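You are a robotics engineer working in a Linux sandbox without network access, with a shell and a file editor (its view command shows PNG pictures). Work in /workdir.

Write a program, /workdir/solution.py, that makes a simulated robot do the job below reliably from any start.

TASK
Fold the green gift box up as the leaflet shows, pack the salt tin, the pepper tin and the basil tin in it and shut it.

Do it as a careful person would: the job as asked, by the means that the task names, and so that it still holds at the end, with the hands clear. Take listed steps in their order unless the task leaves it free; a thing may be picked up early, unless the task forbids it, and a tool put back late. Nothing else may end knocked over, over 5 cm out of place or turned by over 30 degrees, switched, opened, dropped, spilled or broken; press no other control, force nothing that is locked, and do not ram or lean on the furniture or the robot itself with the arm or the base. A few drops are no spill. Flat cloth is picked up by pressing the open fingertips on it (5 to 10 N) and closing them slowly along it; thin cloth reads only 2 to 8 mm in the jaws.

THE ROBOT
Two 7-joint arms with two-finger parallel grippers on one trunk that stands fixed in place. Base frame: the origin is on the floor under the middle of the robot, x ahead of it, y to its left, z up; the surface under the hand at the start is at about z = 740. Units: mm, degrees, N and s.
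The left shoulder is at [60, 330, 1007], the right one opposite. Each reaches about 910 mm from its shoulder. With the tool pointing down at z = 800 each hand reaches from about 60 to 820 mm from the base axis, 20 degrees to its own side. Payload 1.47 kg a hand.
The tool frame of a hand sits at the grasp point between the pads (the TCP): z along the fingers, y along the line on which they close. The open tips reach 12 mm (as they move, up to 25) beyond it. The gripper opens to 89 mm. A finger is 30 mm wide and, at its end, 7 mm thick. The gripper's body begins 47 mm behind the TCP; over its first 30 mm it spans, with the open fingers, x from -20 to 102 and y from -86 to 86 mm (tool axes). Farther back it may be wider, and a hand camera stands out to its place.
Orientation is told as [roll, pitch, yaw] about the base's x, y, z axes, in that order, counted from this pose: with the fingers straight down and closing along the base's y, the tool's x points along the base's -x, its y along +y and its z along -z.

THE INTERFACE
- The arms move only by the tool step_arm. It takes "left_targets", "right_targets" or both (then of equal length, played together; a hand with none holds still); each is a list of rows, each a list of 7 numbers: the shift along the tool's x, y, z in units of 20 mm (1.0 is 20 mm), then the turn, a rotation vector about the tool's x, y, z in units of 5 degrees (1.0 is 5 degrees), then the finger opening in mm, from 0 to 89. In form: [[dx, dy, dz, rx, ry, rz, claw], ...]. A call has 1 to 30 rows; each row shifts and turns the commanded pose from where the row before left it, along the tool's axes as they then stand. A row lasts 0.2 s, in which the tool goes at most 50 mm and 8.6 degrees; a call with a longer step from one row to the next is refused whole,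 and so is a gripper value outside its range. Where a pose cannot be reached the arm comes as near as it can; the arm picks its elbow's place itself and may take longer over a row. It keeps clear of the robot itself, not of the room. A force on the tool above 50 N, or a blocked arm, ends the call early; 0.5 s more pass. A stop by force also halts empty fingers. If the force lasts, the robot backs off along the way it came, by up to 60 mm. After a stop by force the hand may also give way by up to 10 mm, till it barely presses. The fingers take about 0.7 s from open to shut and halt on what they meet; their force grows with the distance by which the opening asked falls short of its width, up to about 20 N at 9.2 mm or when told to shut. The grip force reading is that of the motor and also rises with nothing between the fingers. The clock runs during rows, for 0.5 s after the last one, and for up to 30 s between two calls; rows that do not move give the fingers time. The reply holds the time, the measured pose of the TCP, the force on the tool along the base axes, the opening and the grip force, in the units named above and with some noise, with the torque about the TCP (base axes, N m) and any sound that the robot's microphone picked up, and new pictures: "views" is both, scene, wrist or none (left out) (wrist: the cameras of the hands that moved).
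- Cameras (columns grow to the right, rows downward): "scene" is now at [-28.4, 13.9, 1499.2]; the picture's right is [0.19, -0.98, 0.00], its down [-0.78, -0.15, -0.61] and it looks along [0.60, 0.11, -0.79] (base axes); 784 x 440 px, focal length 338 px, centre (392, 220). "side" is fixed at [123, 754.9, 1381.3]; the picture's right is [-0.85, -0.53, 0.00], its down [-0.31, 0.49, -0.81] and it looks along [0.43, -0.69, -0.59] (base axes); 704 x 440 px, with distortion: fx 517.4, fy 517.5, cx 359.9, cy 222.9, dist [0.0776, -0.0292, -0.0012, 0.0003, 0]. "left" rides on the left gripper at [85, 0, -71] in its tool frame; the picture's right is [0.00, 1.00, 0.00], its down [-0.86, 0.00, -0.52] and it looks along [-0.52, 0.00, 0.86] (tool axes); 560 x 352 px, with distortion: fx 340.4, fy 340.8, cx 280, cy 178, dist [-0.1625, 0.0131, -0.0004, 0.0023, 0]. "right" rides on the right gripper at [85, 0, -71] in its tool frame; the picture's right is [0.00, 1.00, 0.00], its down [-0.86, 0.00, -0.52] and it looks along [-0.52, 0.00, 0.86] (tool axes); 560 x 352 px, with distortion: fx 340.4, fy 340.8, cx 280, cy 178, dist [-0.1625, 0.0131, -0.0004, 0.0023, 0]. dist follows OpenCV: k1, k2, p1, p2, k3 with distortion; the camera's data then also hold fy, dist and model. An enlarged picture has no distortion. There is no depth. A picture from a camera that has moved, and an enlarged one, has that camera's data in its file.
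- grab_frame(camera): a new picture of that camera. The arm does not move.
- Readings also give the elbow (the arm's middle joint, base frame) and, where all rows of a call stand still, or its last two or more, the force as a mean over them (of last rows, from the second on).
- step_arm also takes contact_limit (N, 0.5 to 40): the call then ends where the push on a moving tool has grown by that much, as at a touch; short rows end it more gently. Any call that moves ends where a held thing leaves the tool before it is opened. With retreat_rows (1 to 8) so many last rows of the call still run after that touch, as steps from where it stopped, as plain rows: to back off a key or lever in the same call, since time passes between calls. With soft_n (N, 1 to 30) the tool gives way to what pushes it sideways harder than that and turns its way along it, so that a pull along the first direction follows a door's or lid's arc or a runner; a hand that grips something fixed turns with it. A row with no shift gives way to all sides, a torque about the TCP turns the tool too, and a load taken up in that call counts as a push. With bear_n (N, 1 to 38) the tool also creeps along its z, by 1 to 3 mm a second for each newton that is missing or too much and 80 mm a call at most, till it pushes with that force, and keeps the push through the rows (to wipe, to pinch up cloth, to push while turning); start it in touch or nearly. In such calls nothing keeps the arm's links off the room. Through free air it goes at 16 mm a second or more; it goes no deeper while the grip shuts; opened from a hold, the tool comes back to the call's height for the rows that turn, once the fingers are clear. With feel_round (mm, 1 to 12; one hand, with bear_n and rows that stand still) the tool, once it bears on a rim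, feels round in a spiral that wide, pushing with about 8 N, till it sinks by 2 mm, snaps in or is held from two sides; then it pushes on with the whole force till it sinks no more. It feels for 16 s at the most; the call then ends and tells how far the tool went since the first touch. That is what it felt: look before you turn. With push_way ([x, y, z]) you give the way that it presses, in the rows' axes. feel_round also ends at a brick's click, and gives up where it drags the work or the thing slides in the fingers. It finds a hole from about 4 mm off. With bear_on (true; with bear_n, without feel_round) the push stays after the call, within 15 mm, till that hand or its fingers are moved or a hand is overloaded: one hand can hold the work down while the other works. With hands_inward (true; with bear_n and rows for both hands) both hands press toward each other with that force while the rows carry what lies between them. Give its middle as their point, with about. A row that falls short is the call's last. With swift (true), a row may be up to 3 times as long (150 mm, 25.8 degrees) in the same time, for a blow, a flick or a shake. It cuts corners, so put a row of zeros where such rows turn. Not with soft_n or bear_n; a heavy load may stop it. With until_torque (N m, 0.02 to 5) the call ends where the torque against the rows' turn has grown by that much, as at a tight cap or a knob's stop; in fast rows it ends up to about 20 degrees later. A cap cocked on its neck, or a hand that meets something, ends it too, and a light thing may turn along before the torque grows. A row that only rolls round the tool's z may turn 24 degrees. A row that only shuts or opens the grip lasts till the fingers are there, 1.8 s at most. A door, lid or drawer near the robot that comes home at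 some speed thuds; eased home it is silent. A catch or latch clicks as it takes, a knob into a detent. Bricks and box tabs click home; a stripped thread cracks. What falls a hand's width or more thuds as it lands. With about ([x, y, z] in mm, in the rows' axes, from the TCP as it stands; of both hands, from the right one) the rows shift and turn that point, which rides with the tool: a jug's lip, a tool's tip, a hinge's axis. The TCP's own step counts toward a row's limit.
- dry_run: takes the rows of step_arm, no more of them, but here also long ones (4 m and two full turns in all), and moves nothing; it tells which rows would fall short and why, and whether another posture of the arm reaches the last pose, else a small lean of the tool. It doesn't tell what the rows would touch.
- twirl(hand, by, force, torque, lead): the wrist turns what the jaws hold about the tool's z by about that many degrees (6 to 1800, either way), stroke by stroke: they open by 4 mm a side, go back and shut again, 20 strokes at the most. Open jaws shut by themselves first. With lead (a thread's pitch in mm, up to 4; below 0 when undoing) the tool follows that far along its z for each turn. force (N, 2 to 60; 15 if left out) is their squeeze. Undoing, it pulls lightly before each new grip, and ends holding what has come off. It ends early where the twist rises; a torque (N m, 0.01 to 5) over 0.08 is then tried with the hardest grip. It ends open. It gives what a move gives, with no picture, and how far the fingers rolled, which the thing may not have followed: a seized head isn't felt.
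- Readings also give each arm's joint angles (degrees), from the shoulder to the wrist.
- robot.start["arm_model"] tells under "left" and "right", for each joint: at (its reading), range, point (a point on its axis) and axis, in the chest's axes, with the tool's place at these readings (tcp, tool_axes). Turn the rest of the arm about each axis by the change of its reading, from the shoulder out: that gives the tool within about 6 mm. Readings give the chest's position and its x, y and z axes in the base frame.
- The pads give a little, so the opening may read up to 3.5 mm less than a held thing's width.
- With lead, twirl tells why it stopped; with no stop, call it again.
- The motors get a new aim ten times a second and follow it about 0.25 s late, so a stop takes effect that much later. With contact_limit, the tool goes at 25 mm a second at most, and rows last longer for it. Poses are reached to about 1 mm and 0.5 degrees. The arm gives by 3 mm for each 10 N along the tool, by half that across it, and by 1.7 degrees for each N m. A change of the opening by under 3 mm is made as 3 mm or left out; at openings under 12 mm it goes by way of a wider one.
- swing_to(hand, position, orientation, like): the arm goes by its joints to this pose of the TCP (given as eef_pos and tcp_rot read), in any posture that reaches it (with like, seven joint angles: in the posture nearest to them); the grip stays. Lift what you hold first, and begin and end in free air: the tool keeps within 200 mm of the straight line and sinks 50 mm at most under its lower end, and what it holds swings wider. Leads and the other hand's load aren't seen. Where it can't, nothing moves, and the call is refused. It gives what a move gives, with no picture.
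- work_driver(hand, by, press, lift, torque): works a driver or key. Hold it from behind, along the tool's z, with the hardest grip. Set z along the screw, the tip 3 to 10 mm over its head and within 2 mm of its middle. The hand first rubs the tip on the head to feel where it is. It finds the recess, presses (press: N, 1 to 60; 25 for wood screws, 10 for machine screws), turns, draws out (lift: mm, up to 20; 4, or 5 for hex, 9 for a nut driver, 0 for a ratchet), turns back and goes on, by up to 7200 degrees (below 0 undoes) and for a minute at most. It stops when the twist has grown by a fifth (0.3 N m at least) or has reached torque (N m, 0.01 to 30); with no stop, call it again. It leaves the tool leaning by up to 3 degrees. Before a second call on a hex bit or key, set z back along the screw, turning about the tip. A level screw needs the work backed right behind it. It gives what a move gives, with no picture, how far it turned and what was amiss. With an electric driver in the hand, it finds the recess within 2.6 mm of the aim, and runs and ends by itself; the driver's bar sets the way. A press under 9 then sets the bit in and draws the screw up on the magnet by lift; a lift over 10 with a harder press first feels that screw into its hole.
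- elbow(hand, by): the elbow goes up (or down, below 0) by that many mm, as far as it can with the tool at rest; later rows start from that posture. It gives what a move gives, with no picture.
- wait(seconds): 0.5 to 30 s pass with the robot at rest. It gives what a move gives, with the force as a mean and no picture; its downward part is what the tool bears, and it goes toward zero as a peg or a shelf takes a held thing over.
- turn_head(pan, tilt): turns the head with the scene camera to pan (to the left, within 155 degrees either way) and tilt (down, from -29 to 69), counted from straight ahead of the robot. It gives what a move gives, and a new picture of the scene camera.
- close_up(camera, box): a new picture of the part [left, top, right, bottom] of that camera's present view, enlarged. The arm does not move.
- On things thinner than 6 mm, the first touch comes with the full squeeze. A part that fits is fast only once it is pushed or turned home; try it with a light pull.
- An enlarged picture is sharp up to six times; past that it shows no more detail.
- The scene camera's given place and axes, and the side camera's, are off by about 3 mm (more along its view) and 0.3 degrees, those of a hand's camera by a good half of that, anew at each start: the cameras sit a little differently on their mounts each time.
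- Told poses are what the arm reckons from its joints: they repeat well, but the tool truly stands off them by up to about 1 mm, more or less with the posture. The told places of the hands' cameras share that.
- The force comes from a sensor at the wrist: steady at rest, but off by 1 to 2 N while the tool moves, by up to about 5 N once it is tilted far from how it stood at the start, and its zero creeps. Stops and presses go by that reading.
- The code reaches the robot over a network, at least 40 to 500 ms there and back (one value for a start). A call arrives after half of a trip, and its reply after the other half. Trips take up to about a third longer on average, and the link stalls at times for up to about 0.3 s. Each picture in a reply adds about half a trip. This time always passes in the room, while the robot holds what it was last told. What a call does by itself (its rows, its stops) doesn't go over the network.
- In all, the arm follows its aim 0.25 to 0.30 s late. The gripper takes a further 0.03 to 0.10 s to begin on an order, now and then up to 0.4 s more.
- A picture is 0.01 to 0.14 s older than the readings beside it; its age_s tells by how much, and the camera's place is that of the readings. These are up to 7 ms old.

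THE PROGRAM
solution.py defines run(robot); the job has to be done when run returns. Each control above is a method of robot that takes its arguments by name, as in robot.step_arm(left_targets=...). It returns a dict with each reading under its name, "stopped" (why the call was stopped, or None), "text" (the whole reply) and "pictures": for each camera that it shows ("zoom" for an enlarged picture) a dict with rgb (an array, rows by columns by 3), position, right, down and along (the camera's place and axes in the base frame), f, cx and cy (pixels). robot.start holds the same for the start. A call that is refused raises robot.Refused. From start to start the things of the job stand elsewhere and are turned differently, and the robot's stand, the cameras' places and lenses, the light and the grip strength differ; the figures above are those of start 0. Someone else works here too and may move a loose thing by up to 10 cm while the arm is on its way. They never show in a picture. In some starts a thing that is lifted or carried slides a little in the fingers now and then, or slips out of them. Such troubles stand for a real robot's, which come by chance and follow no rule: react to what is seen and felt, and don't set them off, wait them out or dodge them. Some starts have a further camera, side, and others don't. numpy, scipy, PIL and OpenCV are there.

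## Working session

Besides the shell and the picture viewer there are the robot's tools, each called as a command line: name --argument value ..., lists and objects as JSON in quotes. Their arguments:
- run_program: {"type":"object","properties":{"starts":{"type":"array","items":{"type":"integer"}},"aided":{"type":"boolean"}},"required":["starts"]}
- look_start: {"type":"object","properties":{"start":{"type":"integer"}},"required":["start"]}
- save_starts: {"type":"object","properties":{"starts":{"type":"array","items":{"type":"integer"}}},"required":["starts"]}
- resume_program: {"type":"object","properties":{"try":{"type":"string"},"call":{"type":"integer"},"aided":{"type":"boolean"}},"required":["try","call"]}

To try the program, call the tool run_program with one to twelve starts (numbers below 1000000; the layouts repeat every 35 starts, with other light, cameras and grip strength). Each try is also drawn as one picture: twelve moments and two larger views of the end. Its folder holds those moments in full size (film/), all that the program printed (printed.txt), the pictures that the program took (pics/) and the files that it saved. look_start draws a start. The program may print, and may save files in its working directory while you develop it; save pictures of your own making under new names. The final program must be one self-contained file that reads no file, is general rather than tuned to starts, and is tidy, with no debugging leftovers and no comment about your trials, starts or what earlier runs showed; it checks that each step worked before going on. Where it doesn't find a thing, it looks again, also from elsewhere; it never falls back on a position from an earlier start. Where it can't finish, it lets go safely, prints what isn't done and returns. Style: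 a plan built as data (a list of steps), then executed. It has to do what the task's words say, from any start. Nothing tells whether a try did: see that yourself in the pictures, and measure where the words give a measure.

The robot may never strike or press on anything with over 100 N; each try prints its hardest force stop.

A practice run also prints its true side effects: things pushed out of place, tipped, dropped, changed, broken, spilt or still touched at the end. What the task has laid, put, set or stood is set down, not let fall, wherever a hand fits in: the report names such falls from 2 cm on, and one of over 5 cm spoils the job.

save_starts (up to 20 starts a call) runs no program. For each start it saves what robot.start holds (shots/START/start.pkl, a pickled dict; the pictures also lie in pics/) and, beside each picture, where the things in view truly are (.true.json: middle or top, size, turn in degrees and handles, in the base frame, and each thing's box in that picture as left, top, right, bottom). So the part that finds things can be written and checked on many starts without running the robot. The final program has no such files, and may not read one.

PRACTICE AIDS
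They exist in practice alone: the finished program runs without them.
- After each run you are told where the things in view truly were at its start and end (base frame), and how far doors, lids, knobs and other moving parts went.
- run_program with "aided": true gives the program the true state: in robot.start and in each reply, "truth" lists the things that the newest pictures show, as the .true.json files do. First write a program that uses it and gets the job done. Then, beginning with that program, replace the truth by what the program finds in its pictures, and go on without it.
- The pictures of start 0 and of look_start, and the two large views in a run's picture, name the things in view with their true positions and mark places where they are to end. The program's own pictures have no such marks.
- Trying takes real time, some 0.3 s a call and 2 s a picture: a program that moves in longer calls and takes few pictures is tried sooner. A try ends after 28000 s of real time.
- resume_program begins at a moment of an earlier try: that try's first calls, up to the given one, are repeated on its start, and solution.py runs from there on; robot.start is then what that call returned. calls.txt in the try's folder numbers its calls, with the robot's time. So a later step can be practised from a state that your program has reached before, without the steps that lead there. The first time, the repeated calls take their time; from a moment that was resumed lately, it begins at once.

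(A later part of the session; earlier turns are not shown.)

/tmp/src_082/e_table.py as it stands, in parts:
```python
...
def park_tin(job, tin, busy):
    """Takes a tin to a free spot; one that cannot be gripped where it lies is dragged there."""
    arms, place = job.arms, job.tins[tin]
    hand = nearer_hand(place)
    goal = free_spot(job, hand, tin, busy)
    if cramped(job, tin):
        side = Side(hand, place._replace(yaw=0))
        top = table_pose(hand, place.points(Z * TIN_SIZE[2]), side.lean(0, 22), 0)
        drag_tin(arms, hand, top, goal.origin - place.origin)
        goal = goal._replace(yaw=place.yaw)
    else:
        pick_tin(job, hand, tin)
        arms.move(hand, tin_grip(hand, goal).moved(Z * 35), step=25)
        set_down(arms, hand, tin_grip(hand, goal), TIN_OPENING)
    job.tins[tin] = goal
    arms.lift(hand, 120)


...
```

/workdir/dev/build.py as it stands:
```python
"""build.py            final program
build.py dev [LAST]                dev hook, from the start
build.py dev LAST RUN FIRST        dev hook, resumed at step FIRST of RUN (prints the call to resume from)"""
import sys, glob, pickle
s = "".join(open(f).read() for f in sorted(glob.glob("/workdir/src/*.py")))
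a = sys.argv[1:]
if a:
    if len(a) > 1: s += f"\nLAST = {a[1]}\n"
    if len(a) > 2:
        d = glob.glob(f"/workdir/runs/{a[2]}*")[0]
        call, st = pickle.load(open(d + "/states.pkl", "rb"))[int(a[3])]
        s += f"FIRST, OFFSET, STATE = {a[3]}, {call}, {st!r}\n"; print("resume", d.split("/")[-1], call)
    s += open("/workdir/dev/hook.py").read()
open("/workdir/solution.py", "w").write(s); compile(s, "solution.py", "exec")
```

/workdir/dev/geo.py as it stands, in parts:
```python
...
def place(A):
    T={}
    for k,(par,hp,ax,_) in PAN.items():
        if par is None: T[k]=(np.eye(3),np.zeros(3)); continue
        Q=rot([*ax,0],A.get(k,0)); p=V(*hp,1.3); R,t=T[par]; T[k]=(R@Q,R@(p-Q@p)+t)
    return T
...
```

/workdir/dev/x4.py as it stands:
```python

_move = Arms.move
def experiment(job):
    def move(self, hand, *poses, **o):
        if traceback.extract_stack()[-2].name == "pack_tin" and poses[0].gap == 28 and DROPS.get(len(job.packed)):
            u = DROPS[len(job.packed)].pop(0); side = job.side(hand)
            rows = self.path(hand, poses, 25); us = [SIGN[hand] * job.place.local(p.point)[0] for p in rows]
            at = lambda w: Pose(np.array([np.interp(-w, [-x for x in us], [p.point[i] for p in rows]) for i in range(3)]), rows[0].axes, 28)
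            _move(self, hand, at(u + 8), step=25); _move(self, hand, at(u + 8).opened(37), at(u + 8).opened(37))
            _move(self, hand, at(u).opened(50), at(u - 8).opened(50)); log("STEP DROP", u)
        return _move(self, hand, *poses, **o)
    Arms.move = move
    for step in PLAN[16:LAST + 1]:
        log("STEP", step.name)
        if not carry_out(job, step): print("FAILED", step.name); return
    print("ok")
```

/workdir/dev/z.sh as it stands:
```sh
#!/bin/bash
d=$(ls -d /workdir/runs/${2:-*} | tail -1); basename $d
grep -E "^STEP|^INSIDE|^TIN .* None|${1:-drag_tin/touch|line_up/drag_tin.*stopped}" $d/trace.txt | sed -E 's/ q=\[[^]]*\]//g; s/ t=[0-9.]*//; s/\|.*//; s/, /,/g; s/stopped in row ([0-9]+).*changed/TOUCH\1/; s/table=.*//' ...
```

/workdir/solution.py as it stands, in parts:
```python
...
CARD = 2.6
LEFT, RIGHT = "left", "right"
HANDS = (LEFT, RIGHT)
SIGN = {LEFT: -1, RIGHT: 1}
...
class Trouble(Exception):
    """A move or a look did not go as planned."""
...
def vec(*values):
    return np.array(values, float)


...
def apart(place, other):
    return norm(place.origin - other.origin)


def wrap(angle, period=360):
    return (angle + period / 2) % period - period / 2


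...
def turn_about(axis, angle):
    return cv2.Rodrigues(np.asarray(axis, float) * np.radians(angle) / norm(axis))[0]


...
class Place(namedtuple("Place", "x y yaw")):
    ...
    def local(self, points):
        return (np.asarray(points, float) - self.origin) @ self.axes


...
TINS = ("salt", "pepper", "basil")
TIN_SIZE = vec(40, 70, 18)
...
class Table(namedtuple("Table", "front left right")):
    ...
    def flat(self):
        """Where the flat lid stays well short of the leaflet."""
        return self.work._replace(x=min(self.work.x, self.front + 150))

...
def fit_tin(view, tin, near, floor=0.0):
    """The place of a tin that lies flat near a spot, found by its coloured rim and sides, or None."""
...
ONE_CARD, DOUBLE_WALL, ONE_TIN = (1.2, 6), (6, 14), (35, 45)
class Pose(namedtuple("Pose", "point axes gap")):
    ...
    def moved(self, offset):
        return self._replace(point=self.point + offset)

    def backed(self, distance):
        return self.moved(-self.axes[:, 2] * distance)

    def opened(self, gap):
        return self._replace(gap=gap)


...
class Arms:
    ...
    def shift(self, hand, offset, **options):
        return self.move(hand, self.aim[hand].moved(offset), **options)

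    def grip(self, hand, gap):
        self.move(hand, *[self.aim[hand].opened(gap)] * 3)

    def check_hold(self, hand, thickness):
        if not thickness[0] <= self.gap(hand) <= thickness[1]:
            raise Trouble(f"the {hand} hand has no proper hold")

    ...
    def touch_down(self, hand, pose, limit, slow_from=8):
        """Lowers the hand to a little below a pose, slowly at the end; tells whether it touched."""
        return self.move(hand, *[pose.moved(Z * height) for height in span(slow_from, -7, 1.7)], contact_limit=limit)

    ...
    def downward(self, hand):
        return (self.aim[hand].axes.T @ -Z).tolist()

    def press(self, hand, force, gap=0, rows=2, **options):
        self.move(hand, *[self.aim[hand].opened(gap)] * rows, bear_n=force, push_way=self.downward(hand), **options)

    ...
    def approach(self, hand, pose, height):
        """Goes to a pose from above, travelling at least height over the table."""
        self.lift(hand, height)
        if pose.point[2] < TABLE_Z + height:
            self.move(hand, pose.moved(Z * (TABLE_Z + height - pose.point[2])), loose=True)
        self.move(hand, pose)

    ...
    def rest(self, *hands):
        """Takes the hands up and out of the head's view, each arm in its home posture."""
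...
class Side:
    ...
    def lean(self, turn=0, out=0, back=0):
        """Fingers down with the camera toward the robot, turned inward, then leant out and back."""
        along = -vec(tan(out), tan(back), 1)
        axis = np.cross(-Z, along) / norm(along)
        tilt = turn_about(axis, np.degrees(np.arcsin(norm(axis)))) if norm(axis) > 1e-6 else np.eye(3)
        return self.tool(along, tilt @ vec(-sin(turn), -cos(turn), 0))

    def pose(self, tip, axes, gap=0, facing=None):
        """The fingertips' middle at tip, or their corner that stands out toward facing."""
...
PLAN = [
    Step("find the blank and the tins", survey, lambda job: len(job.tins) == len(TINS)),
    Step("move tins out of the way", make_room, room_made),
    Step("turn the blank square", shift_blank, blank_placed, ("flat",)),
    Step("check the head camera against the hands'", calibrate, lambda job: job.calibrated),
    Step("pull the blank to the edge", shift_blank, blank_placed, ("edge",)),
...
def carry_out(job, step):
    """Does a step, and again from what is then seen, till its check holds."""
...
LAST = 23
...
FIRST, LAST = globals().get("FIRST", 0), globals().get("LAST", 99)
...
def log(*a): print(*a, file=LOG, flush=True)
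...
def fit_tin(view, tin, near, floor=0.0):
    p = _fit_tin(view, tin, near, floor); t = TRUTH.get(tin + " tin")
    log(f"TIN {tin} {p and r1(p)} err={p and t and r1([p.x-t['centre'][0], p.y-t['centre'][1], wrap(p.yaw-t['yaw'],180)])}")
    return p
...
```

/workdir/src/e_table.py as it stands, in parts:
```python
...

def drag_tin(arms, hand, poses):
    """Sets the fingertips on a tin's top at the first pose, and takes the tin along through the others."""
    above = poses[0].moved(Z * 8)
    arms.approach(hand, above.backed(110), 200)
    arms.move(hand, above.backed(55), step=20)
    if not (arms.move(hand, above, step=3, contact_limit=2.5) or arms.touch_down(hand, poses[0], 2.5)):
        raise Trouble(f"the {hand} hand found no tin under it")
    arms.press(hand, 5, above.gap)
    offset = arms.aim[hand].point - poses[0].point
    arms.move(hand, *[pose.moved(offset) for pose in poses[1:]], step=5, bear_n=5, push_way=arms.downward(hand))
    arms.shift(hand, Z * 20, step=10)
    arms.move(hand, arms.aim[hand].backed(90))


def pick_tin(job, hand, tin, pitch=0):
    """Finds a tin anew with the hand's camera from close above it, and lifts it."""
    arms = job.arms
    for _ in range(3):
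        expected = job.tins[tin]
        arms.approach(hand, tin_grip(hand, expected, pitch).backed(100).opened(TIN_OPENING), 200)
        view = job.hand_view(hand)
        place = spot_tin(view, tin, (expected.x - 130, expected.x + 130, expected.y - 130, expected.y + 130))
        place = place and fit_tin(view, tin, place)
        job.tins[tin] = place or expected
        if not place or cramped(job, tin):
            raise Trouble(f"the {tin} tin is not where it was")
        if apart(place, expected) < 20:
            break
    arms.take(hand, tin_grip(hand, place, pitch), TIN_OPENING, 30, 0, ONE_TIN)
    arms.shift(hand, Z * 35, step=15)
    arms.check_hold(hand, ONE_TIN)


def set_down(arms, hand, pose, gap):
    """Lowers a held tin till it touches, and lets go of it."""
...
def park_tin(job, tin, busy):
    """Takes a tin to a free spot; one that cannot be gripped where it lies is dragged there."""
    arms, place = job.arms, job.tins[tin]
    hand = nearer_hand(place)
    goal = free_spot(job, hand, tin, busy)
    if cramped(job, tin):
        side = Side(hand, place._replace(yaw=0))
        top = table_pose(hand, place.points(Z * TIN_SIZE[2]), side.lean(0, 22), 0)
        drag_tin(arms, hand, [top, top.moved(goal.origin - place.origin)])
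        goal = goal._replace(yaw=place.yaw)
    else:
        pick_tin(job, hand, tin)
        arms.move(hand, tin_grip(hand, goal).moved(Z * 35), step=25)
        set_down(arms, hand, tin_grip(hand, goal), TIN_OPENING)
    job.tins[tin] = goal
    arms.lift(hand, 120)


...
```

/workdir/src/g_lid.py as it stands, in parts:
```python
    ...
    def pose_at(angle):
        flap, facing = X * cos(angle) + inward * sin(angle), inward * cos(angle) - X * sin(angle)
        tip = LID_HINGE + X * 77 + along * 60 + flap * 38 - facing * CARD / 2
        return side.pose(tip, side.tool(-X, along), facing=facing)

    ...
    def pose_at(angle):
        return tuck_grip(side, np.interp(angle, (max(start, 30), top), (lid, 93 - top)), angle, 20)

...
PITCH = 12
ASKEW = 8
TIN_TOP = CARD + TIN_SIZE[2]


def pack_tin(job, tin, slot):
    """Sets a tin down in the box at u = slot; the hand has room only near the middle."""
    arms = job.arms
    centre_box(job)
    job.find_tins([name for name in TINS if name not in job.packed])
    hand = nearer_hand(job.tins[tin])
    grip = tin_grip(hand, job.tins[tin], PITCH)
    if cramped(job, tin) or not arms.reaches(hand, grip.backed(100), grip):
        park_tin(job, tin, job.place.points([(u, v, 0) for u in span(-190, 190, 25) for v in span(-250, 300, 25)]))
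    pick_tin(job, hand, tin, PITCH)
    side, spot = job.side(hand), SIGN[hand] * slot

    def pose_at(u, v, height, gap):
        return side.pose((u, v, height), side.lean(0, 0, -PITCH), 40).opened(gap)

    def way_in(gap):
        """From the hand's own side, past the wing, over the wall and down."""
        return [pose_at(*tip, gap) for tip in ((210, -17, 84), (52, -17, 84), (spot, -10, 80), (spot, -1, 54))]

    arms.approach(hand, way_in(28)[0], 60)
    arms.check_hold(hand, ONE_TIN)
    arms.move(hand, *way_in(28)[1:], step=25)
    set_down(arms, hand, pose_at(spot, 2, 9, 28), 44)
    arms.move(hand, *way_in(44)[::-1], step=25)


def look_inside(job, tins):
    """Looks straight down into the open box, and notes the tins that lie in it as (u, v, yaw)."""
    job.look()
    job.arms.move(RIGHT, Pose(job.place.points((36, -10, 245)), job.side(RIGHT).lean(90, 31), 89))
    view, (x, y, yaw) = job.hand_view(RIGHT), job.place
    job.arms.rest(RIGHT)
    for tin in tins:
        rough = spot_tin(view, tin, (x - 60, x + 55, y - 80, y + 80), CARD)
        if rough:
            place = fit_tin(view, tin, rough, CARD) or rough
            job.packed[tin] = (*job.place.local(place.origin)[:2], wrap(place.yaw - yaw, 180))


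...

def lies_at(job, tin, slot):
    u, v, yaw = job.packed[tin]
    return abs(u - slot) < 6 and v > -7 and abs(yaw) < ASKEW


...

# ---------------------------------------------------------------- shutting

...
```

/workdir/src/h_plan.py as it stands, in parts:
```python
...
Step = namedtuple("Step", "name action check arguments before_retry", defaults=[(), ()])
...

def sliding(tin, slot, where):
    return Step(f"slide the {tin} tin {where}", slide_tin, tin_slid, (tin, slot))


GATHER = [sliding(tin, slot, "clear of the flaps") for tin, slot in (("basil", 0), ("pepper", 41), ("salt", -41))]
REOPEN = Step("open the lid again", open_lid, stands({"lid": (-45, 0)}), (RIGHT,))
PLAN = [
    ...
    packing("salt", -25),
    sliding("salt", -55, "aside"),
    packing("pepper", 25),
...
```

```bash
cd /workdir; python3 - <<'EOF'
p='src/g_lid.py'; s=open(p).read()
s=s.replace("ASKEW = 8\nTIN_TOP = CARD + TIN_SIZE[2]\n",'''

def packing_pose(side, tip, gap, yaw=0):
    """The hand as it holds a tin over or in the box, pitched away from the lid."""
    return side.pose(tip, turn_about(Z, yaw) @ side.lean(0, 0, -PITCH), 40).opened(gap)
''')
a=s.index('    def pose_at(u, v, height, gap):'); b=s.index('def look_inside')
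s=s[:a]+'''    def way_in(gap):
        """From the hand's own side, past the wing, over the wall and down."""
        return [packing_pose(side, tip, gap) for tip in ((210, -17, 84), (52, -17, 84), (u, -10, 80), (u, -1, 54))]

    arms.approach(hand, way_in(28)[0], 60)
    arms.check_hold(hand, ONE_TIN)
    arms.move(hand, *way_in(28)[1:], step=25)
    set_down(arms, hand, packing_pose(side, (u, 2, 9), 28), 44)
    arms.move(hand, *way_in(44)[::-1], step=25)


'''+s[b:]
s=s.replace("side, spot = job.side(hand), SIGN[hand] * slot","side, u = job.side(hand), SIGN[hand] * slot")
s=s.replace('''            place = fit_tin(view, tin, rough, CARD) or rough
            job.packed[tin] = (*job.place.local(place.origin)[:2], wrap(place.yaw - yaw, 180))
''','''            flat = fit_tin(view, tin, rough, CARD) or rough
            u, v, _ = job.place.local((flat if apart(flat, rough) < 11 else rough).origin)
            job.packed[tin] = u, v, wrap(flat.yaw - yaw, 180)
''')
a=s.index('def lies_at'); b=s.index('# ---------------------------------------------------------------- shutting')
s=s[:a]+'''def lies_at(job, tin, slot, slant):
    u, v, yaw = job.packed[tin]
    return abs(u - slot) < 6 and v > -7 and abs(yaw) < slant


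def slide_tin(job, tin, slot, slant):
    """Drags a packed tin to u = slot.

    One that has fallen in at more than that slant, or leans on the front wall, goes to the
    middle first, where it is gripped and set down square.
    """
    if lies_at(job, tin, slot, slant):
        return
    u, v, yaw = job.packed[tin]
    askew = abs(yaw) >= slant or v < -22
    way = vec(slot / 8 if askew else slot, 3, 0) - (u, v, 0)
    hand = RIGHT if u + way[0] / 2 > 0 else LEFT
    arms, side, u = job.arms, job.side(hand), SIGN[hand] * u
    if askew and abs(u) < 14:
        lower_onto(arms, hand, packing_pose(side, (u, np.clip(v, -8, 6), 7), 58, np.clip(yaw, -25, 25)))
        arms.move(hand, *[arms.aim[hand].moved(Z * 2).opened(gap) for gap in (58, 50, 42, 28, 28)])
        arms.shift(hand, Z * 10, step=5)
        set_down(arms, hand, packing_pose(side, (abs(slot) / 4, 6, 9), 28), 44)
        arms.move(hand, arms.aim[hand].backed(90))
    else:
        top = (u - np.clip(u / 5, 0, 10), np.clip(-16, v - 24, v), CARD + TIN_SIZE[2])
        drag_tin(arms, hand, side.pose(top, side.lean(0, -8, -20), facing=-Z), job.place.axes @ way)


def tin_slid(job, tin, slot, slant):
    look_inside(job, list(job.packed))
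    return lies_at(job, tin, slot, slant)


'''+s[b:]
s=s.replace("packing_pose(side, (abs(slot) / 4, 6, 9), 28)","packing_pose(side, (SIGN[hand] * slot / 4, 6, 9), 28)")
open(p,'w').write(s)

p='src/e_table.py'; s=open(p).read()
a=s.index('def drag_tin'); b=s.index('def pick_tin')
s=s[:a]+'''def lower_onto(arms, hand, pose):
    """Brings the fingertips down, along the fingers and slowly, till they touch at or before a pose."""
    above = pose.moved(Z * 8)
    arms.approach(hand, above.backed(120), 200)
    arms.move(hand, above.backed(65), step=20)
    if not (arms.move(hand, above, step=3, contact_limit=2.5) or arms.touch_down(hand, pose, 2.5)):
        raise Trouble(f"the {hand} hand found nothing under it")


def drag_tin(arms, hand, pose, offset):
    """Sets the shut fingertips on a tin's top at a pose, and draws the tin along."""
    lower_onto(arms, hand, pose)
    arms.press(hand, 5)
    arms.move(hand, arms.aim[hand].moved(offset), step=5, bear_n=5, push_way=arms.downward(hand))
    arms.shift(hand, Z * 20, step=10)
    arms.move(hand, arms.aim[hand].backed(90))


'''+s[b:]
s=s.replace("drag_tin(arms, hand, [top, top.moved(goal.origin - place.origin)])","drag_tin(arms, hand, top, goal.origin - place.origin)")
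open(p,'w').write(s)

p='src/h_plan.py'; s=open(p).read()
s=s.replace('''def sliding(tin, slot, where):
    return Step(f"slide the {tin} tin {where}", slide_tin, tin_slid, (tin, slot))


GATHER = [sliding(tin, slot, "clear of the flaps") for tin, slot in (("basil", 0), ("pepper", 41), ("salt", -41))]
''','''def sliding(tin, slot, slant=20):
    return Step(f"slide the {tin} tin to {slot} mm from the middle", slide_tin, tin_slid, (tin, slot, slant))


GATHER = [sliding("basil", 0), sliding("pepper", 41), sliding("salt", -41)]
''').replace('-55, "aside")','-55, slant=8)').replace('55, "aside")','55, slant=8)')
open(p,'w').write(s)
EOF
python3 dev/build.py dev 23 077_start52 16; cat dev/x4.py >> solution.py; echo 'DROPS = {0: [74], 1: [62], 2: [70]}' >> solution.py
```

```text
resume 077_start52 365
```

resume_program --try "077_start52" --call 365 --aided true

```text
start 52: the program ran to its end; ended at 1221 s after 239 calls; force stops 0; side effects: gb salt was dropped, not set down; salt tin was let fall 6 cm into its place; pepper tin was let fall 4 cm into its place; picture: runs/087_start52/film.png
truly, at the start (base frame, mm): green gift box middle [495.0, 134.0, 741.0], turned -106.0 degrees; salt tin middle [329.0, 372.0, 749.0], turned -136.0 degrees; green gift box inside top [499.0, 133.0, 743.0], turned -106.0 degrees; pepper tin middle [633.0, -155.0, 749.0], turned -141.0 degrees; basil tin middle [359.0, -102.0, 749.0], turned 96.0 degrees; green gift box right inner wall middle [443.0, -47.0, 741.0], turned to 0.0 degrees (shut 90.0, open 0.0); green gift box right wall top middle [452.0, -15.0, 741.0], turned to 0.0 degrees (shut 90.0, open 0.0); green gift box left front ear middle [445.0, 262.0, 741.0], turned to -0.0 degrees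 (shut 90.0, open 0.0); green gift box right outer wall middle [462.0, 19.0, 741.0], turned to -0.0 degrees (shut 90.0, open 0.0); green gift box left wall top middle [538.0, 283.0, 741.0], turned to 0.0 degrees (shut 90.0, open 0.0); green gift box left outer wall middle [528.0, 250.0, 741.0], turned to -0.0 degrees (shut 90.0, open 0.0); green gift box left inner wall middle [548.0, 316.0, 741.0], turned to 0.0 degrees (shut 90.0, open 0.0); green gift box right back ear middle [546.0, 6.0, 741.0], turned to 0.0 degrees (shut 90.0, open 0.0); green gift box right front ear middle [384.0, 53.0, 741.0], turned to -0.0 degrees (shut 90.0, open 0.0); green gift box front wall middle [413.0, 158.0, 741.0], turned to 0.0 degrees (shut 90.0, open 0.0); green gift box right lid wing middle [630.0, -9.0, 741.0], turned to 0.0 degrees (shut 90.0, open 0.0)
truly, at the end (base frame, mm): green gift box middle [488.0, 53.0, 741.0], turned -89.0 degrees; salt tin middle [490.0, 96.0, 752.0], turned -179.0 degrees; green gift box inside top [492.0, 53.0, 743.0], turned -89.0 degrees; pepper tin middle [492.0, 12.0, 752.0], turned -4.0 degrees; basil tin middle [492.0, 54.0, 752.0], turned 178.0 degrees; green gift box left lid wing middle [531.0, 131.0, 861.0], turned to 89.8 degrees (shut 90.0, open 0.0); green gift box left wall top middle [486.0, 138.0, 804.0], turned to 90.7 degrees (shut 90.0, open 0.0); green gift box tuck flap middle [547.0, 54.0, 925.0], turned to 62.2 degrees (shut 90.0, open 0.0); green gift box left outer wall middle [486.0, 142.0, 773.0], turned to 89.6 degrees (shut 90.0, open 0.0); green gift box left inner wall middle [486.0, 134.0, 773.0], turned to 88.7 degrees (shut 90.0, open 0.0); green gift box lid middle [554.0, 54.0, 855.0], turned to -15.4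 degrees (shut 90.0, open 0.0); green gift box right lid wing middle [533.0, -23.0, 861.0], turned to 91.3 degrees (shut 90.0, open 0.0); green gift box right wall top middle [489.0, -32.0, 804.0], turned to 91.6 degrees (shut 90.0, open 0.0); green gift box front wall middle [433.0, 52.0, 773.0], turned to 89.5 degrees (shut 90.0, open 0.0); green gift box back wall middle [541.0, 54.0, 773.0], turned to 90.5 degrees (shut 90.0, open 0.0); green gift box right outer wall middle [489.0, -36.0, 773.0], turned to 89.6 degrees (shut 90.0, open 0.0)
truly, parts that move: green gift box right inner wall turns from 90 (shut) to 0 (open) degrees: 0 at the start, 0 to 87.7 on the way, 87.7 at the end; green gift box right wall top turns from 90 (shut) to 0 (open) degrees: 0 at the start, 0 to 91.7 on the way, 91.6 at the end; green gift box left front ear turns from 90 (shut) to 0 (open) degrees: -0 at the start, -0 to -0 on the way, -0 at the end; green gift box right outer wall turns from 90 (shut) to 0 (open) degrees: -0 at the start, -0 to 89.6 on the way, 89.6 at the end; green gift box left wall top turns from 90 (shut) to 0 (open) degrees: 0 at the start, 0 to 90.8 on the way, 90.7 at the end; green gift box left outer wall turns from 90 (shut) to 0 (open) degrees: -0 at the start, -0 to 89.6 on the way, 89.6 at the end; green gift box left inner wall turns from 90 (shut) to 0 (open) degrees: 0 at the start, 0 to 88.7 on the way, 88.7 at the end; green gift box right back ear turns from 90 (shut) to 0 (open) degrees: 0 at the start, 0 to 89.5 on the way, 89.5 at the end
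Trouble in 'pack the salt tin': the left hand has no proper hold
Trouble in 'pack the pepper tin': the right hand has no proper hold
Trouble in 'pack the basil tin': the right hand has no proper hold
ok
```

```bash
cd /workdir; dev/z.sh "lower_onto.*stopped|lower_onto/touch|slide_tin L|slide_tin R|set_down/touch"
```

```text
087_start52
STEP pack the salt tin
STEP DROP 74
INSIDE salt=[-46,-12,1]/[-46.2,-11.2,12.0]y3t180
STEP slide the salt tin to -55 mm from the middle
  [401] lower_onto/touch_down L p=[472,87,789] F=[1,1,1] g=0.0 TOUCH7  
INSIDE salt=[-56,3,4]/[-55.9,4.0,12.0]y3t180
STEP pack the pepper tin
STEP DROP 62
INSIDE salt=[-55,4,1]/[-55.9,4.0,12.0]y3t180 pepper=[61,-33,24]/[56.8,-12.0,40.0]y10t53
STEP slide the pepper tin to 55 mm from the middle
  [449] lower_onto/touch_down R p=[457,-5,789] F=[0,0,0] g=0.0 TOUCH8 
INSIDE salt=[-56,3,0]/[-56.9,4.0,12.0]y3t180 pepper=[9,14,-8]/[8.2,13.9,12.0]y-8t0
  [468] lower_onto/touch_down R p=[480,40,789] F=[1,0,0] g=0.0 TOUCH7 
INSIDE salt=[-55,3,4]/[-56.9,4.0,12.0]y3t180 pepper=[53,4,-7]/[51.1,4.1,12.0]y-8t0
STEP pack the basil tin
STEP DROP 70
TIN pepper None err=None
INSIDE salt=[-55,3,3]/[-56.9,4.0,12.0]y3t180 pepper=[58,19,-1]/[50.1,5.1,12.0]y-8t0 basil=[42,-13,-4]/[38.7,-14.7,30.0]y-4t0
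STEP slide the basil tin to 0 mm from the middle
  [514] drag_tin/lower_onto R p=[472,16,807] F=[0,-1,0] g=0.0 stopped in row 21 (right hand): the force on the tool change 
INSIDE salt=[-56,3,3]/[-56.9,4.0,12.0]y3t180 pepper=[53,4,-8]/[50.1,5.1,12.0]y-8t0 basil=[30,-10,-9]/[14.9,-7.3,22.0]y-8t38
  [533] lower_onto/touch_down R p=[474,25,789] F=[0,0,0] g=0.0 TOUCH8 
INSIDE salt=[-58,3,-1]/[-58.9,4.0,12.0]y0t180 pepper=[53,4,-8]/[51.1,5.1,12.0]y-8t0 basil=[-15,3,-5]/[-15.9,3.3,12.0]y-6t0
  [552] lower_onto/touch_down L p=[476,68,790] F=[0,0,1] g=0.0 TOUCH8  
INSIDE salt=[-58,4,-1]/[-58.9,4.0,12.0]y0t180 pepper=[53,4,-8]/[51.1,5.1,12.0]y-8t0 basil=[-2,3,-6]/[-2.9,4.1,12.0]y-6t0
STEP slide the pepper tin to 41 mm from the middle
  [571] lower_onto/touch_down R p=[476,9,789] F=[0,0,0] g=0.0 TOUCH8 
INSIDE salt=[-57,3,-1]/[-58.9,4.0,12.0]y0t180 pepper=[40,3,-8]/[38.1,4.3,12.0]y-8t0 basil=[-1,3,-6]/[-2.9,4.1,12.0]y-6t0
STEP slide the salt tin to -41 mm from the middle
  [590] lower_onto/touch_down L p=[476,104,789] F=[1,0,2] g=0.0 TOUCH7  
INSIDE salt=[-42,2,0]/[-43.0,2.8,12.0]y0t180 pepper=[43,3,-5]/[41.1,3.3,12.0]y-5t0 basil=[1,4,-2]/[-0.9,4.0,12.0]y-3t0
```

```bash
cd /workdir; cat > dev/x5.py <<'EOF'

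_set_down = set_down
def experiment(job):
    global set_down
    def set_down(arms, hand, pose, gap):
        if traceback.extract_stack()[-2].name == "pack_tin":
            yaw = YAWS[len(job.packed)]; side = job.side(hand); u = (0, 7, 0)[len(job.packed)]
            arms.move(hand, packing_pose(side, (u, -3, 54), 28), packing_pose(side, (u, -3, 40), 28, yaw))
            arms.touch_down(hand, packing_pose(side, (u, -3, 9), 28, yaw), 3.5, slow_from=28)
            arms.grip(hand, 44); arms.shift(hand, Z * 30); arms.move(hand, packing_pose(side, (u, -3, 58), 44)); log("STEP YAWED", yaw)
        else: _set_down(arms, hand, pose, gap)
    for step in PLAN[16:LAST + 1]:
        log("STEP", step.name)
        if not carry_out(job, step): print("FAILED", step.name); return
    print("ok")
EOF
python3 dev/build.py dev 23 077_start52 16; cat dev/x5.py >> solution.py; echo 'YAWS = [16, -42, 36]' >> solution.py
```

```text
resume 077_start52 365
```

resume_program --try "077_start52" --call 365 --aided true

```text
start 52: the program ran to its end; ended at 1291 s after 263 calls; force stops 0; side effects: none; picture: runs/088_start52/film.png
truly, at the start (base frame, mm): green gift box middle [495.0, 134.0, 741.0], turned -106.0 degrees; salt tin middle [329.0, 372.0, 749.0], turned -136.0 degrees; green gift box inside top [499.0, 133.0, 743.0], turned -106.0 degrees; pepper tin middle [633.0, -155.0, 749.0], turned -141.0 degrees; basil tin middle [359.0, -102.0, 749.0], turned 96.0 degrees; green gift box right inner wall middle [443.0, -47.0, 741.0], turned to 0.0 degrees (shut 90.0, open 0.0); green gift box right wall top middle [452.0, -15.0, 741.0], turned to 0.0 degrees (shut 90.0, open 0.0); green gift box left front ear middle [445.0, 262.0, 741.0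], turned to -0.0 degrees (shut 90.0, open 0.0); green gift box right outer wall middle [462.0, 19.0, 741.0], turned to -0.0 degrees (shut 90.0, open 0.0); green gift box left wall top middle [538.0, 283.0, 741.0], turned to 0.0 degrees (shut 90.0, open 0.0); green gift box left outer wall middle [528.0, 250.0, 741.0], turned to -0.0 degrees (shut 90.0, open 0.0); green gift box left inner wall middle [548.0, 316.0, 741.0], turned to 0.0 degrees (shut 90.0, open 0.0); green gift box right back ear middle [546.0, 6.0, 741.0], turned to 0.0 degrees (shut 90.0, open 0.0); green gift box right front ear middle [384.0, 53.0, 741.0], turned to -0.0 degrees (shut 90.0, open 0.0); green gift box front wall middle [413.0, 158.0, 741.0], turned to 0.0 degrees (shut 90.0, open 0.0); green gift box right lid wing middle [630.0, -9.0, 741.0], turned to 0.0 degrees (shut 90.0, open 0.0)
truly, at the end (base frame, mm): green gift box middle [486.0, 46.0, 741.0], turned -88.0 degrees; salt tin middle [489.0, 100.0, 752.0], turned -178.0 degrees; green gift box inside top [490.0, 46.0, 743.0], turned -88.0 degrees; pepper tin middle [495.0, -9.0, 752.0], turned 9.0 degrees; basil tin middle [494.0, 40.0, 752.0], turned -156.0 degrees; green gift box left lid wing middle [530.0, 124.0, 862.0], turned to 89.9 degrees (shut 90.0, open 0.0); green gift box left wall top middle [483.0, 131.0, 804.0], turned to 90.8 degrees (shut 90.0, open 0.0); green gift box left outer wall middle [483.0, 134.0, 773.0], turned to 89.6 degrees (shut 90.0, open 0.0); green gift box tuck flap middle [550.0, 48.0, 924.0], turned to 62.2 degrees (shut 90.0, open 0.0); green gift box left inner wall middle [483.0, 127.0, 773.0], turned to 88.5 degrees (shut 90.0, open 0.0); green gift box lid middle [555.0, 48.0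, 855.0], turned to -16.8 degrees (shut 90.0, open 0.0); green gift box right lid wing middle [535.0, -30.0, 862.0], turned to 89.8 degrees (shut 90.0, open 0.0); green gift box right wall top middle [489.0, -40.0, 804.0], turned to 91.6 degrees (shut 90.0, open 0.0); green gift box front wall middle [431.0, 44.0, 773.0], turned to 89.5 degrees (shut 90.0, open 0.0); green gift box right outer wall middle [489.0, -43.0, 773.0], turned to 89.6 degrees (shut 90.0, open 0.0); green gift box right inner wall middle [489.0, -36.0, 773.0], turned to 87.7 degrees (shut 90.0, open 0.0)
truly, parts that move: green gift box right inner wall turns from 90 (shut) to 0 (open) degrees: 0 at the start, 0 to 87.7 on the way, 87.7 at the end; green gift box right wall top turns from 90 (shut) to 0 (open) degrees: 0 at the start, 0 to 91.7 on the way, 91.6 at the end; green gift box left front ear turns from 90 (shut) to 0 (open) degrees: -0 at the start, -0 to -0 on the way, -0 at the end; green gift box right outer wall turns from 90 (shut) to 0 (open) degrees: -0 at the start, -0 to 89.6 on the way, 89.6 at the end; green gift box left wall top turns from 90 (shut) to 0 (open) degrees: 0 at the start, 0 to 90.8 on the way, 90.8 at the end; green gift box left outer wall turns from 90 (shut) to 0 (open) degrees: -0 at the start, -0 to 89.6 on the way, 89.6 at the end; green gift box left inner wall turns from 90 (shut) to 0 (open) degrees: 0 at the start, 0 to 88.5 on the way, 88.5 at the end; green gift box right back ear turns from 90 (shut) to 0 (open) degrees: 0 at the start, 0 to 89.5 on the way, 89.5 at the end
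Trouble in 'slide the basil tin to 0 mm from the middle': the left hand has no proper hold
Trouble in 'slide the basil tin to 0 mm from the middle': the right hand has no proper hold
Trouble in 'slide the basil tin to 0 mm from the middle': the right hand has no proper hold
Trouble in 'slide the basil tin to 0 mm from the middle': the right hand has no proper hold
Trouble in 'slide the basil tin to 0 mm from the middle': the right hand has no proper hold
FAILED slide the basil tin to 0 mm from the middle
```

```bash
cd /workdir; dev/z.sh "lower_onto.*stopped|lower_onto/touch|slide_tin L|slide_tin R|set_down/touch"
```

```text
088_start52
STEP pack the salt tin
  [384] set_down/touch_down L p=[477,47,772] F=[1,0,1] g=39.9 TOUCH21 
STEP YAWED 16
INSIDE salt=[0,-3,16]/[-1.0,-2.0,12.0]y16t0
STEP slide the salt tin to -55 mm from the middle
  [403] lower_onto/touch_down L p=[474,47,767] F=[1,0,1] g=58.1 TOUCH10 
  [404] experiment/slide_tin L p=[475,48,770] F=[1,0,4] g=39.9  
  [405] experiment/slide_tin L p=[474,48,780] F=[0,0,0] g=39.9  
  [407] set_down/touch_down L p=[483,63,770] F=[1,0,1] g=39.9 TOUCH10 
  [410] experiment/slide_tin L p=[464,62,883] F=[1,1,0] g=44.1  
INSIDE salt=[-14,5,0]/[-15.9,5.3,12.0]y0t0
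  [425] lower_onto/touch_down L p=[472,62,790] F=[0,0,1] g=0.0 TOUCH7  
INSIDE salt=[-53,5,0]/[-54.9,5.0,12.0]y0t0
STEP pack the pepper tin
  [456] set_down/touch_down R p=[477,45,772] F=[0,0,1] g=39.9 stopped in row 21 (right hand): the force on the tool change 
STEP YAWED -42
INSIDE salt=[-53,5,-1]/[-53.9,4.9,12.0]y0t0 pepper=[7,-4,-41]/[5.9,-3.1,12.0]y-42t0
STEP slide the pepper tin to 55 mm from the middle
  [475] lower_onto/touch_down R p=[474,43,775] F=[0,0,0] g=58.1 TOUCH6 
  [476] experiment/slide_tin R p=[474,43,777] F=[0,0,0] g=39.9  
  [477] experiment/slide_tin R p=[474,42,786] F=[0,0,0] g=39.9  
  [479] set_down/touch_down R p=[483,33,777] F=[0,0,1] g=39.9 TOUCH6 
  [482] experiment/slide_tin R p=[463,34,890] F=[0,0,1] g=44.1  
INSIDE salt=[-54,5,-1]/[-53.9,4.9,12.0]y0t0 pepper=[15,5,1]/[14.1,6.8,12.0]y0t0
  [497] lower_onto/touch_down R p=[472,33,789] F=[0,0,0] g=0.0 TOUCH8 
INSIDE salt=[-54,4,-1]/[-53.9,4.9,12.0]y0t0 pepper=[55,5,0]/[53.1,5.1,12.0]y0t0
STEP pack the basil tin
  [527] set_down/touch_down R p=[475,46,790] F=[0,0,1] g=39.9 stopped in row 10 (right hand): the force on the tool change 
STEP YAWED 36
INSIDE salt=[-53,4,0]/[-53.9,4.9,12.0]y0t0 pepper=[54,5,0]/[53.1,5.1,12.0]y0t0 basil=[-3,-3,33]/[-2.1,-5.0,30.0]y36t0
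STEP slide the basil tin to 0 mm from the middle
  [545] slide_tin/lower_onto L p=[472,48,785] F=[0,1,2] g=58.5 TOUCH21 
  [546] experiment/slide_tin L p=[472,48,788] F=[1,0,2] g=41.0  
  [547] experiment/slide_tin L p=[472,49,797] F=[0,1,1] g=41.0  
INSIDE salt=[-53,5,-1]/[-54.9,5.0,12.0]y0t0 pepper=[55,5,0]/[53.1,5.1,12.0]y0t0 basil=[1,4,22]/[-0.9,4.0,12.0]y21t0
  [564] slide_tin/lower_onto R p=[480,44,785] F=[0,0,1] g=58.1 stopped in row 21 (right hand): the force on the tool change 
  [565] experiment/slide_tin R p=[480,44,788] F=[-1,0,3] g=27.7  
  [566] experiment/slide_tin R p=[479,45,797] F=[0,0,0] g=27.7  
INSIDE salt=[-54,5,0]/[-53.9,4.9,12.0]y0t0 pepper=[56,4,2]/[54.1,6.1,12.0]y2t0 basil=[3,5,24]/[2.1,6.0,12.0]y23t0
  [581] slide_tin/lower_onto R p=[482,42,785] F=[0,0,1] g=58.1 stopped in row 22 (right hand): the force on the tool change 
  [582] experiment/slide_tin R p=[482,43,788] F=[0,0,3] g=28.1  
  [583] experiment/slide_tin R p=[482,42,796] F=[0,0,0] g=28.1  
INSIDE salt=[-53,4,0]/[-54.9,4.9,12.0]y0t0 pepper=[55,4,0]/[53.2,5.1,12.0]y1t0 basil=[3,5,22]/[1.2,5.0,12.0]y22t0
  [598] slide_tin/lower_onto R p=[483,41,785] F=[0,0,0] g=57.8 stopped in row 22 (right hand): the force on the tool change 
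  [599] experiment/slide_tin R p=[483,42,789] F=[0,0,3] g=27.7  
  [600] experiment/slide_tin R p=[483,41,797] F=[0,0,0] g=27.7  
INSIDE salt=[-54,5,0]/[-54.9,4.9,12.0]y0t0 pepper=[55,5,4]/[53.2,6.1,12.0]y4t0 basil=[4,7,22]/[3.2,6.9,12.0]y22t0
  [615] slide_tin/lower_onto R p=[485,39,785] F=[0,0,1] g=58.1 stopped in row 22 (right hand): the force on the tool change 
  [616] experiment/slide_tin R p=[484,40,788] F=[0,1,3] g=28.1  
  [617] experiment/slide_tin R p=[484,39,797] F=[0,0,0] g=28.1  
INSIDE salt=[-54,5,0]/[-53.9,4.9,12.0]y0t0 pepper=[57,6,7]/[55.3,7.1,12.0]y7t0 basil=[8,8,22]/[6.3,7.8,12.0]y22t0
```

```bash
cd /workdir; grep -E "^  \[(54[7-9])\]" runs/088_start52/trace.txt | cut -c1-200; sed -i 's/def sliding(tin, slot, slant=20)/def sliding(tin, slot, slant=29)/' src/h_plan.py; tail -1 runs/088_start52/calls.txt; python3 dev/build.py dev 24 077_start52 16; cat >> solution.py <<'EOF'

def experiment(job):
    job.arms.rest(*HANDS); look_inside(job, TINS)
    for step in PLAN[21:LAST + 1]:
        log("STEP", step.name)
        if not carry_out(job, step): print("FAILED", step.name); return
    print("ok")
EOF
```

```text
  [547] t=1136.5 experiment/slide_tin L p=[472, 49, 797] F=[0, 1, 1] g=41.0 q=[-17, 33, 58, 122, -56, 48, -77]  | fr=90 ba=91 LID=-15 lo=89.6 lt=90.8 li=88.5 lw=90 ro=89.6 rt=91.7 ri=87.7 rw=91 @484,4
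  [548] t=1137.9 set_down/set_down L p=[480, 48, 794] F=[1, 1, 1] g=28.1 q=[-21, 34, 59, 124, -60, 44, -94] stopped in row 4 (left hand): the held thing left the tool;  | fr=90 ba=91 LID=-15 lo=89.6 l
  [549] t=1138.9 set_down/set_down L p=[483, 48, 793] F=[0, 0, 1] g=28.1 q=[-22, 35, 60, 124, -61, 42, -100]  | fr=90 ba=91 LID=-15 lo=89.6 lt=90.8 li=88.5 lw=90 ro=89.6 rt=91.7 ri=87.7 rw=91 @484,47,
628 1291.2 s swing_to
resume 077_start52 365
```

resume_program --try "088_start52" --call 628 --aided true

```text
start 52: the program ran to its end; ended at 1458 s after 88 calls; force stops 0; side effects: none; picture: runs/089_start52/film.png
truly, at the start (base frame, mm): green gift box middle [495.0, 134.0, 741.0], turned -106.0 degrees; salt tin middle [329.0, 372.0, 749.0], turned -136.0 degrees; green gift box inside top [499.0, 133.0, 743.0], turned -106.0 degrees; pepper tin middle [633.0, -155.0, 749.0], turned -141.0 degrees; basil tin middle [359.0, -102.0, 749.0], turned 96.0 degrees; green gift box right inner wall middle [443.0, -47.0, 741.0], turned to 0.0 degrees (shut 90.0, open 0.0); green gift box right wall top middle [452.0, -15.0, 741.0], turned to 0.0 degrees (shut 90.0, open 0.0); green gift box left front ear middle [445.0, 262.0, 741.0], turned to -0.0 degrees (shut 90.0, open 0.0); green gift box right outer wall middle [462.0, 19.0, 741.0], turned to -0.0 degrees (shut 90.0, open 0.0); green gift box left wall top middle [538.0, 283.0, 741.0], turned to 0.0 degrees (shut 90.0, open 0.0); green gift box left outer wall middle [528.0, 250.0, 741.0], turned to -0.0 degrees (shut 90.0, open 0.0); green gift box left inner wall middle [548.0, 316.0, 741.0], turned to 0.0 degrees (shut 90.0, open 0.0); green gift box right back ear middle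 [546.0, 6.0, 741.0], turned to 0.0 degrees (shut 90.0, open 0.0); green gift box right front ear middle [384.0, 53.0, 741.0], turned to -0.0 degrees (shut 90.0, open 0.0); green gift box front wall middle [413.0, 158.0, 741.0], turned to 0.0 degrees (shut 90.0, open 0.0); green gift box right lid wing middle [630.0, -9.0, 741.0], turned to 0.0 degrees (shut 90.0, open 0.0)
truly, at the end (base frame, mm): green gift box middle [474.0, 47.0, 741.0], turned -89.0 degrees; salt tin middle [480.0, 91.0, 752.0], turned -180.0 degrees; green gift box inside top [478.0, 47.0, 743.0], turned -89.0 degrees; pepper tin middle [482.0, 5.0, 752.0], turned 6.0 degrees; basil tin middle [480.0, 47.0, 752.0], turned -174.0 degrees; green gift box left wall top middle [472.0, 132.0, 804.0], turned to 90.8 degrees (shut 90.0, open 0.0); green gift box left outer wall middle [472.0, 135.0, 773.0], turned to 89.6 degrees (shut 90.0, open 0.0); green gift box left lid wing middle [474.0, 124.0, 779.0], turned to 89.8 degrees (shut 90.0, open 0.0); green gift box left inner wall middle [472.0, 128.0, 773.0], turned to 88.5 degrees (shut 90.0, open 0.0); green gift box lid middle [474.0, 47.0, 802.0], turned to 91.3 degrees (shut 90.0, open 0.0); green gift box right wall top middle [475.0, -39.0, 804.0], turned to 91.6 degrees (shut 90.0, open 0.0); green gift box front wall middle [420.0, 46.0, 773.0], turned to 89.3 degrees (shut 90.0, open 0.0); green gift box tuck flap middle [423.0, 46.0, 772.0], turned to 88.3 degrees (shut 90.0, open 0.0); green gift box right outer wall middle [475.0, -42.0, 773.0], turned to 89.6 degrees (shut 90.0, open 0.0); green gift box back wall middle [527.0, 47.0, 773.0], turned to 91.1 degrees (shut 90.0, open 0.0); green gift box right lid wing middle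 [476.0, -31.0, 779.0], turned to 89.8 degrees (shut 90.0, open 0.0)
truly, parts that move: green gift box right inner wall turns from 90 (shut) to 0 (open) degrees: 0 at the start, 0 to 87.7 on the way, 87.7 at the end; green gift box right wall top turns from 90 (shut) to 0 (open) degrees: 0 at the start, 0 to 91.7 on the way, 91.6 at the end; green gift box left front ear turns from 90 (shut) to 0 (open) degrees: -0 at the start, -0 to 89.5 on the way, 89.5 at the end; green gift box right outer wall turns from 90 (shut) to 0 (open) degrees: -0 at the start, -0 to 89.6 on the way, 89.6 at the end; green gift box left wall top turns from 90 (shut) to 0 (open) degrees: 0 at the start, 0 to 90.8 on the way, 90.8 at the end; green gift box left outer wall turns from 90 (shut) to 0 (open) degrees: -0 at the start, -0 to 89.6 on the way, 89.6 at the end; green gift box left inner wall turns from 90 (shut) to 0 (open) degrees: 0 at the start, 0 to 88.5 on the way, 88.5 at the end; green gift box right back ear turns from 90 (shut) to 0 (open) degrees: 0 at the start, 0 to 0 on the way, 0 at the end
ok
```

```bash
cd /workdir; dev/z.sh "lower_onto.*stopped|lower_onto/touch|slide_tin L|slide_tin R|set_down/touch"
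```

```text
089_start52
INSIDE salt=[-54,4,0]/[-53.9,4.9,12.0]y0t0 pepper=[57,6,6]/[55.3,7.1,12.0]y7t0 basil=[8,7,22]/[6.3,7.8,12.0]y22t0
STEP slide the basil tin to 0 mm from the middle
  [378] lower_onto/touch_down R p=[475,37,789] F=[0,0,0] g=0.0 TOUCH8 
INSIDE salt=[-53,5,0]/[-53.9,4.9,12.0]y0t0 pepper=[57,6,7]/[55.3,7.1,12.0]y7t0 basil=[-1,3,22]/[-1.9,4.1,12.0]y22t0
STEP slide the pepper tin to 41 mm from the middle
  [397] lower_onto/touch_down R p=[476,-3,789] F=[0,0,0] g=0.0 TOUCH7 
INSIDE salt=[-54,5,0]/[-53.9,4.9,12.0]y0t0 pepper=[40,4,8]/[39.2,4.6,12.0]y8t0 basil=[-5,3,15]/[-5.9,3.2,12.0]y15t0
STEP slide the salt tin to -41 mm from the middle
  [416] lower_onto/touch_down L p=[472,92,789] F=[1,0,1] g=0.0 TOUCH8  
INSIDE salt=[-41,3,1]/[-41.9,3.5,12.0]y0t0 pepper=[43,3,6]/[41.2,4.6,12.0]y5t0 basil=[2,2,6]/[1.1,3.0,12.0]y5t0
STEP shut the lid
```

```bash
cd /workdir; python3 dev/build.py dev; rm -rf /tmp/src_090; cp -r src /tmp/src_090
```

```text
(no output)
```

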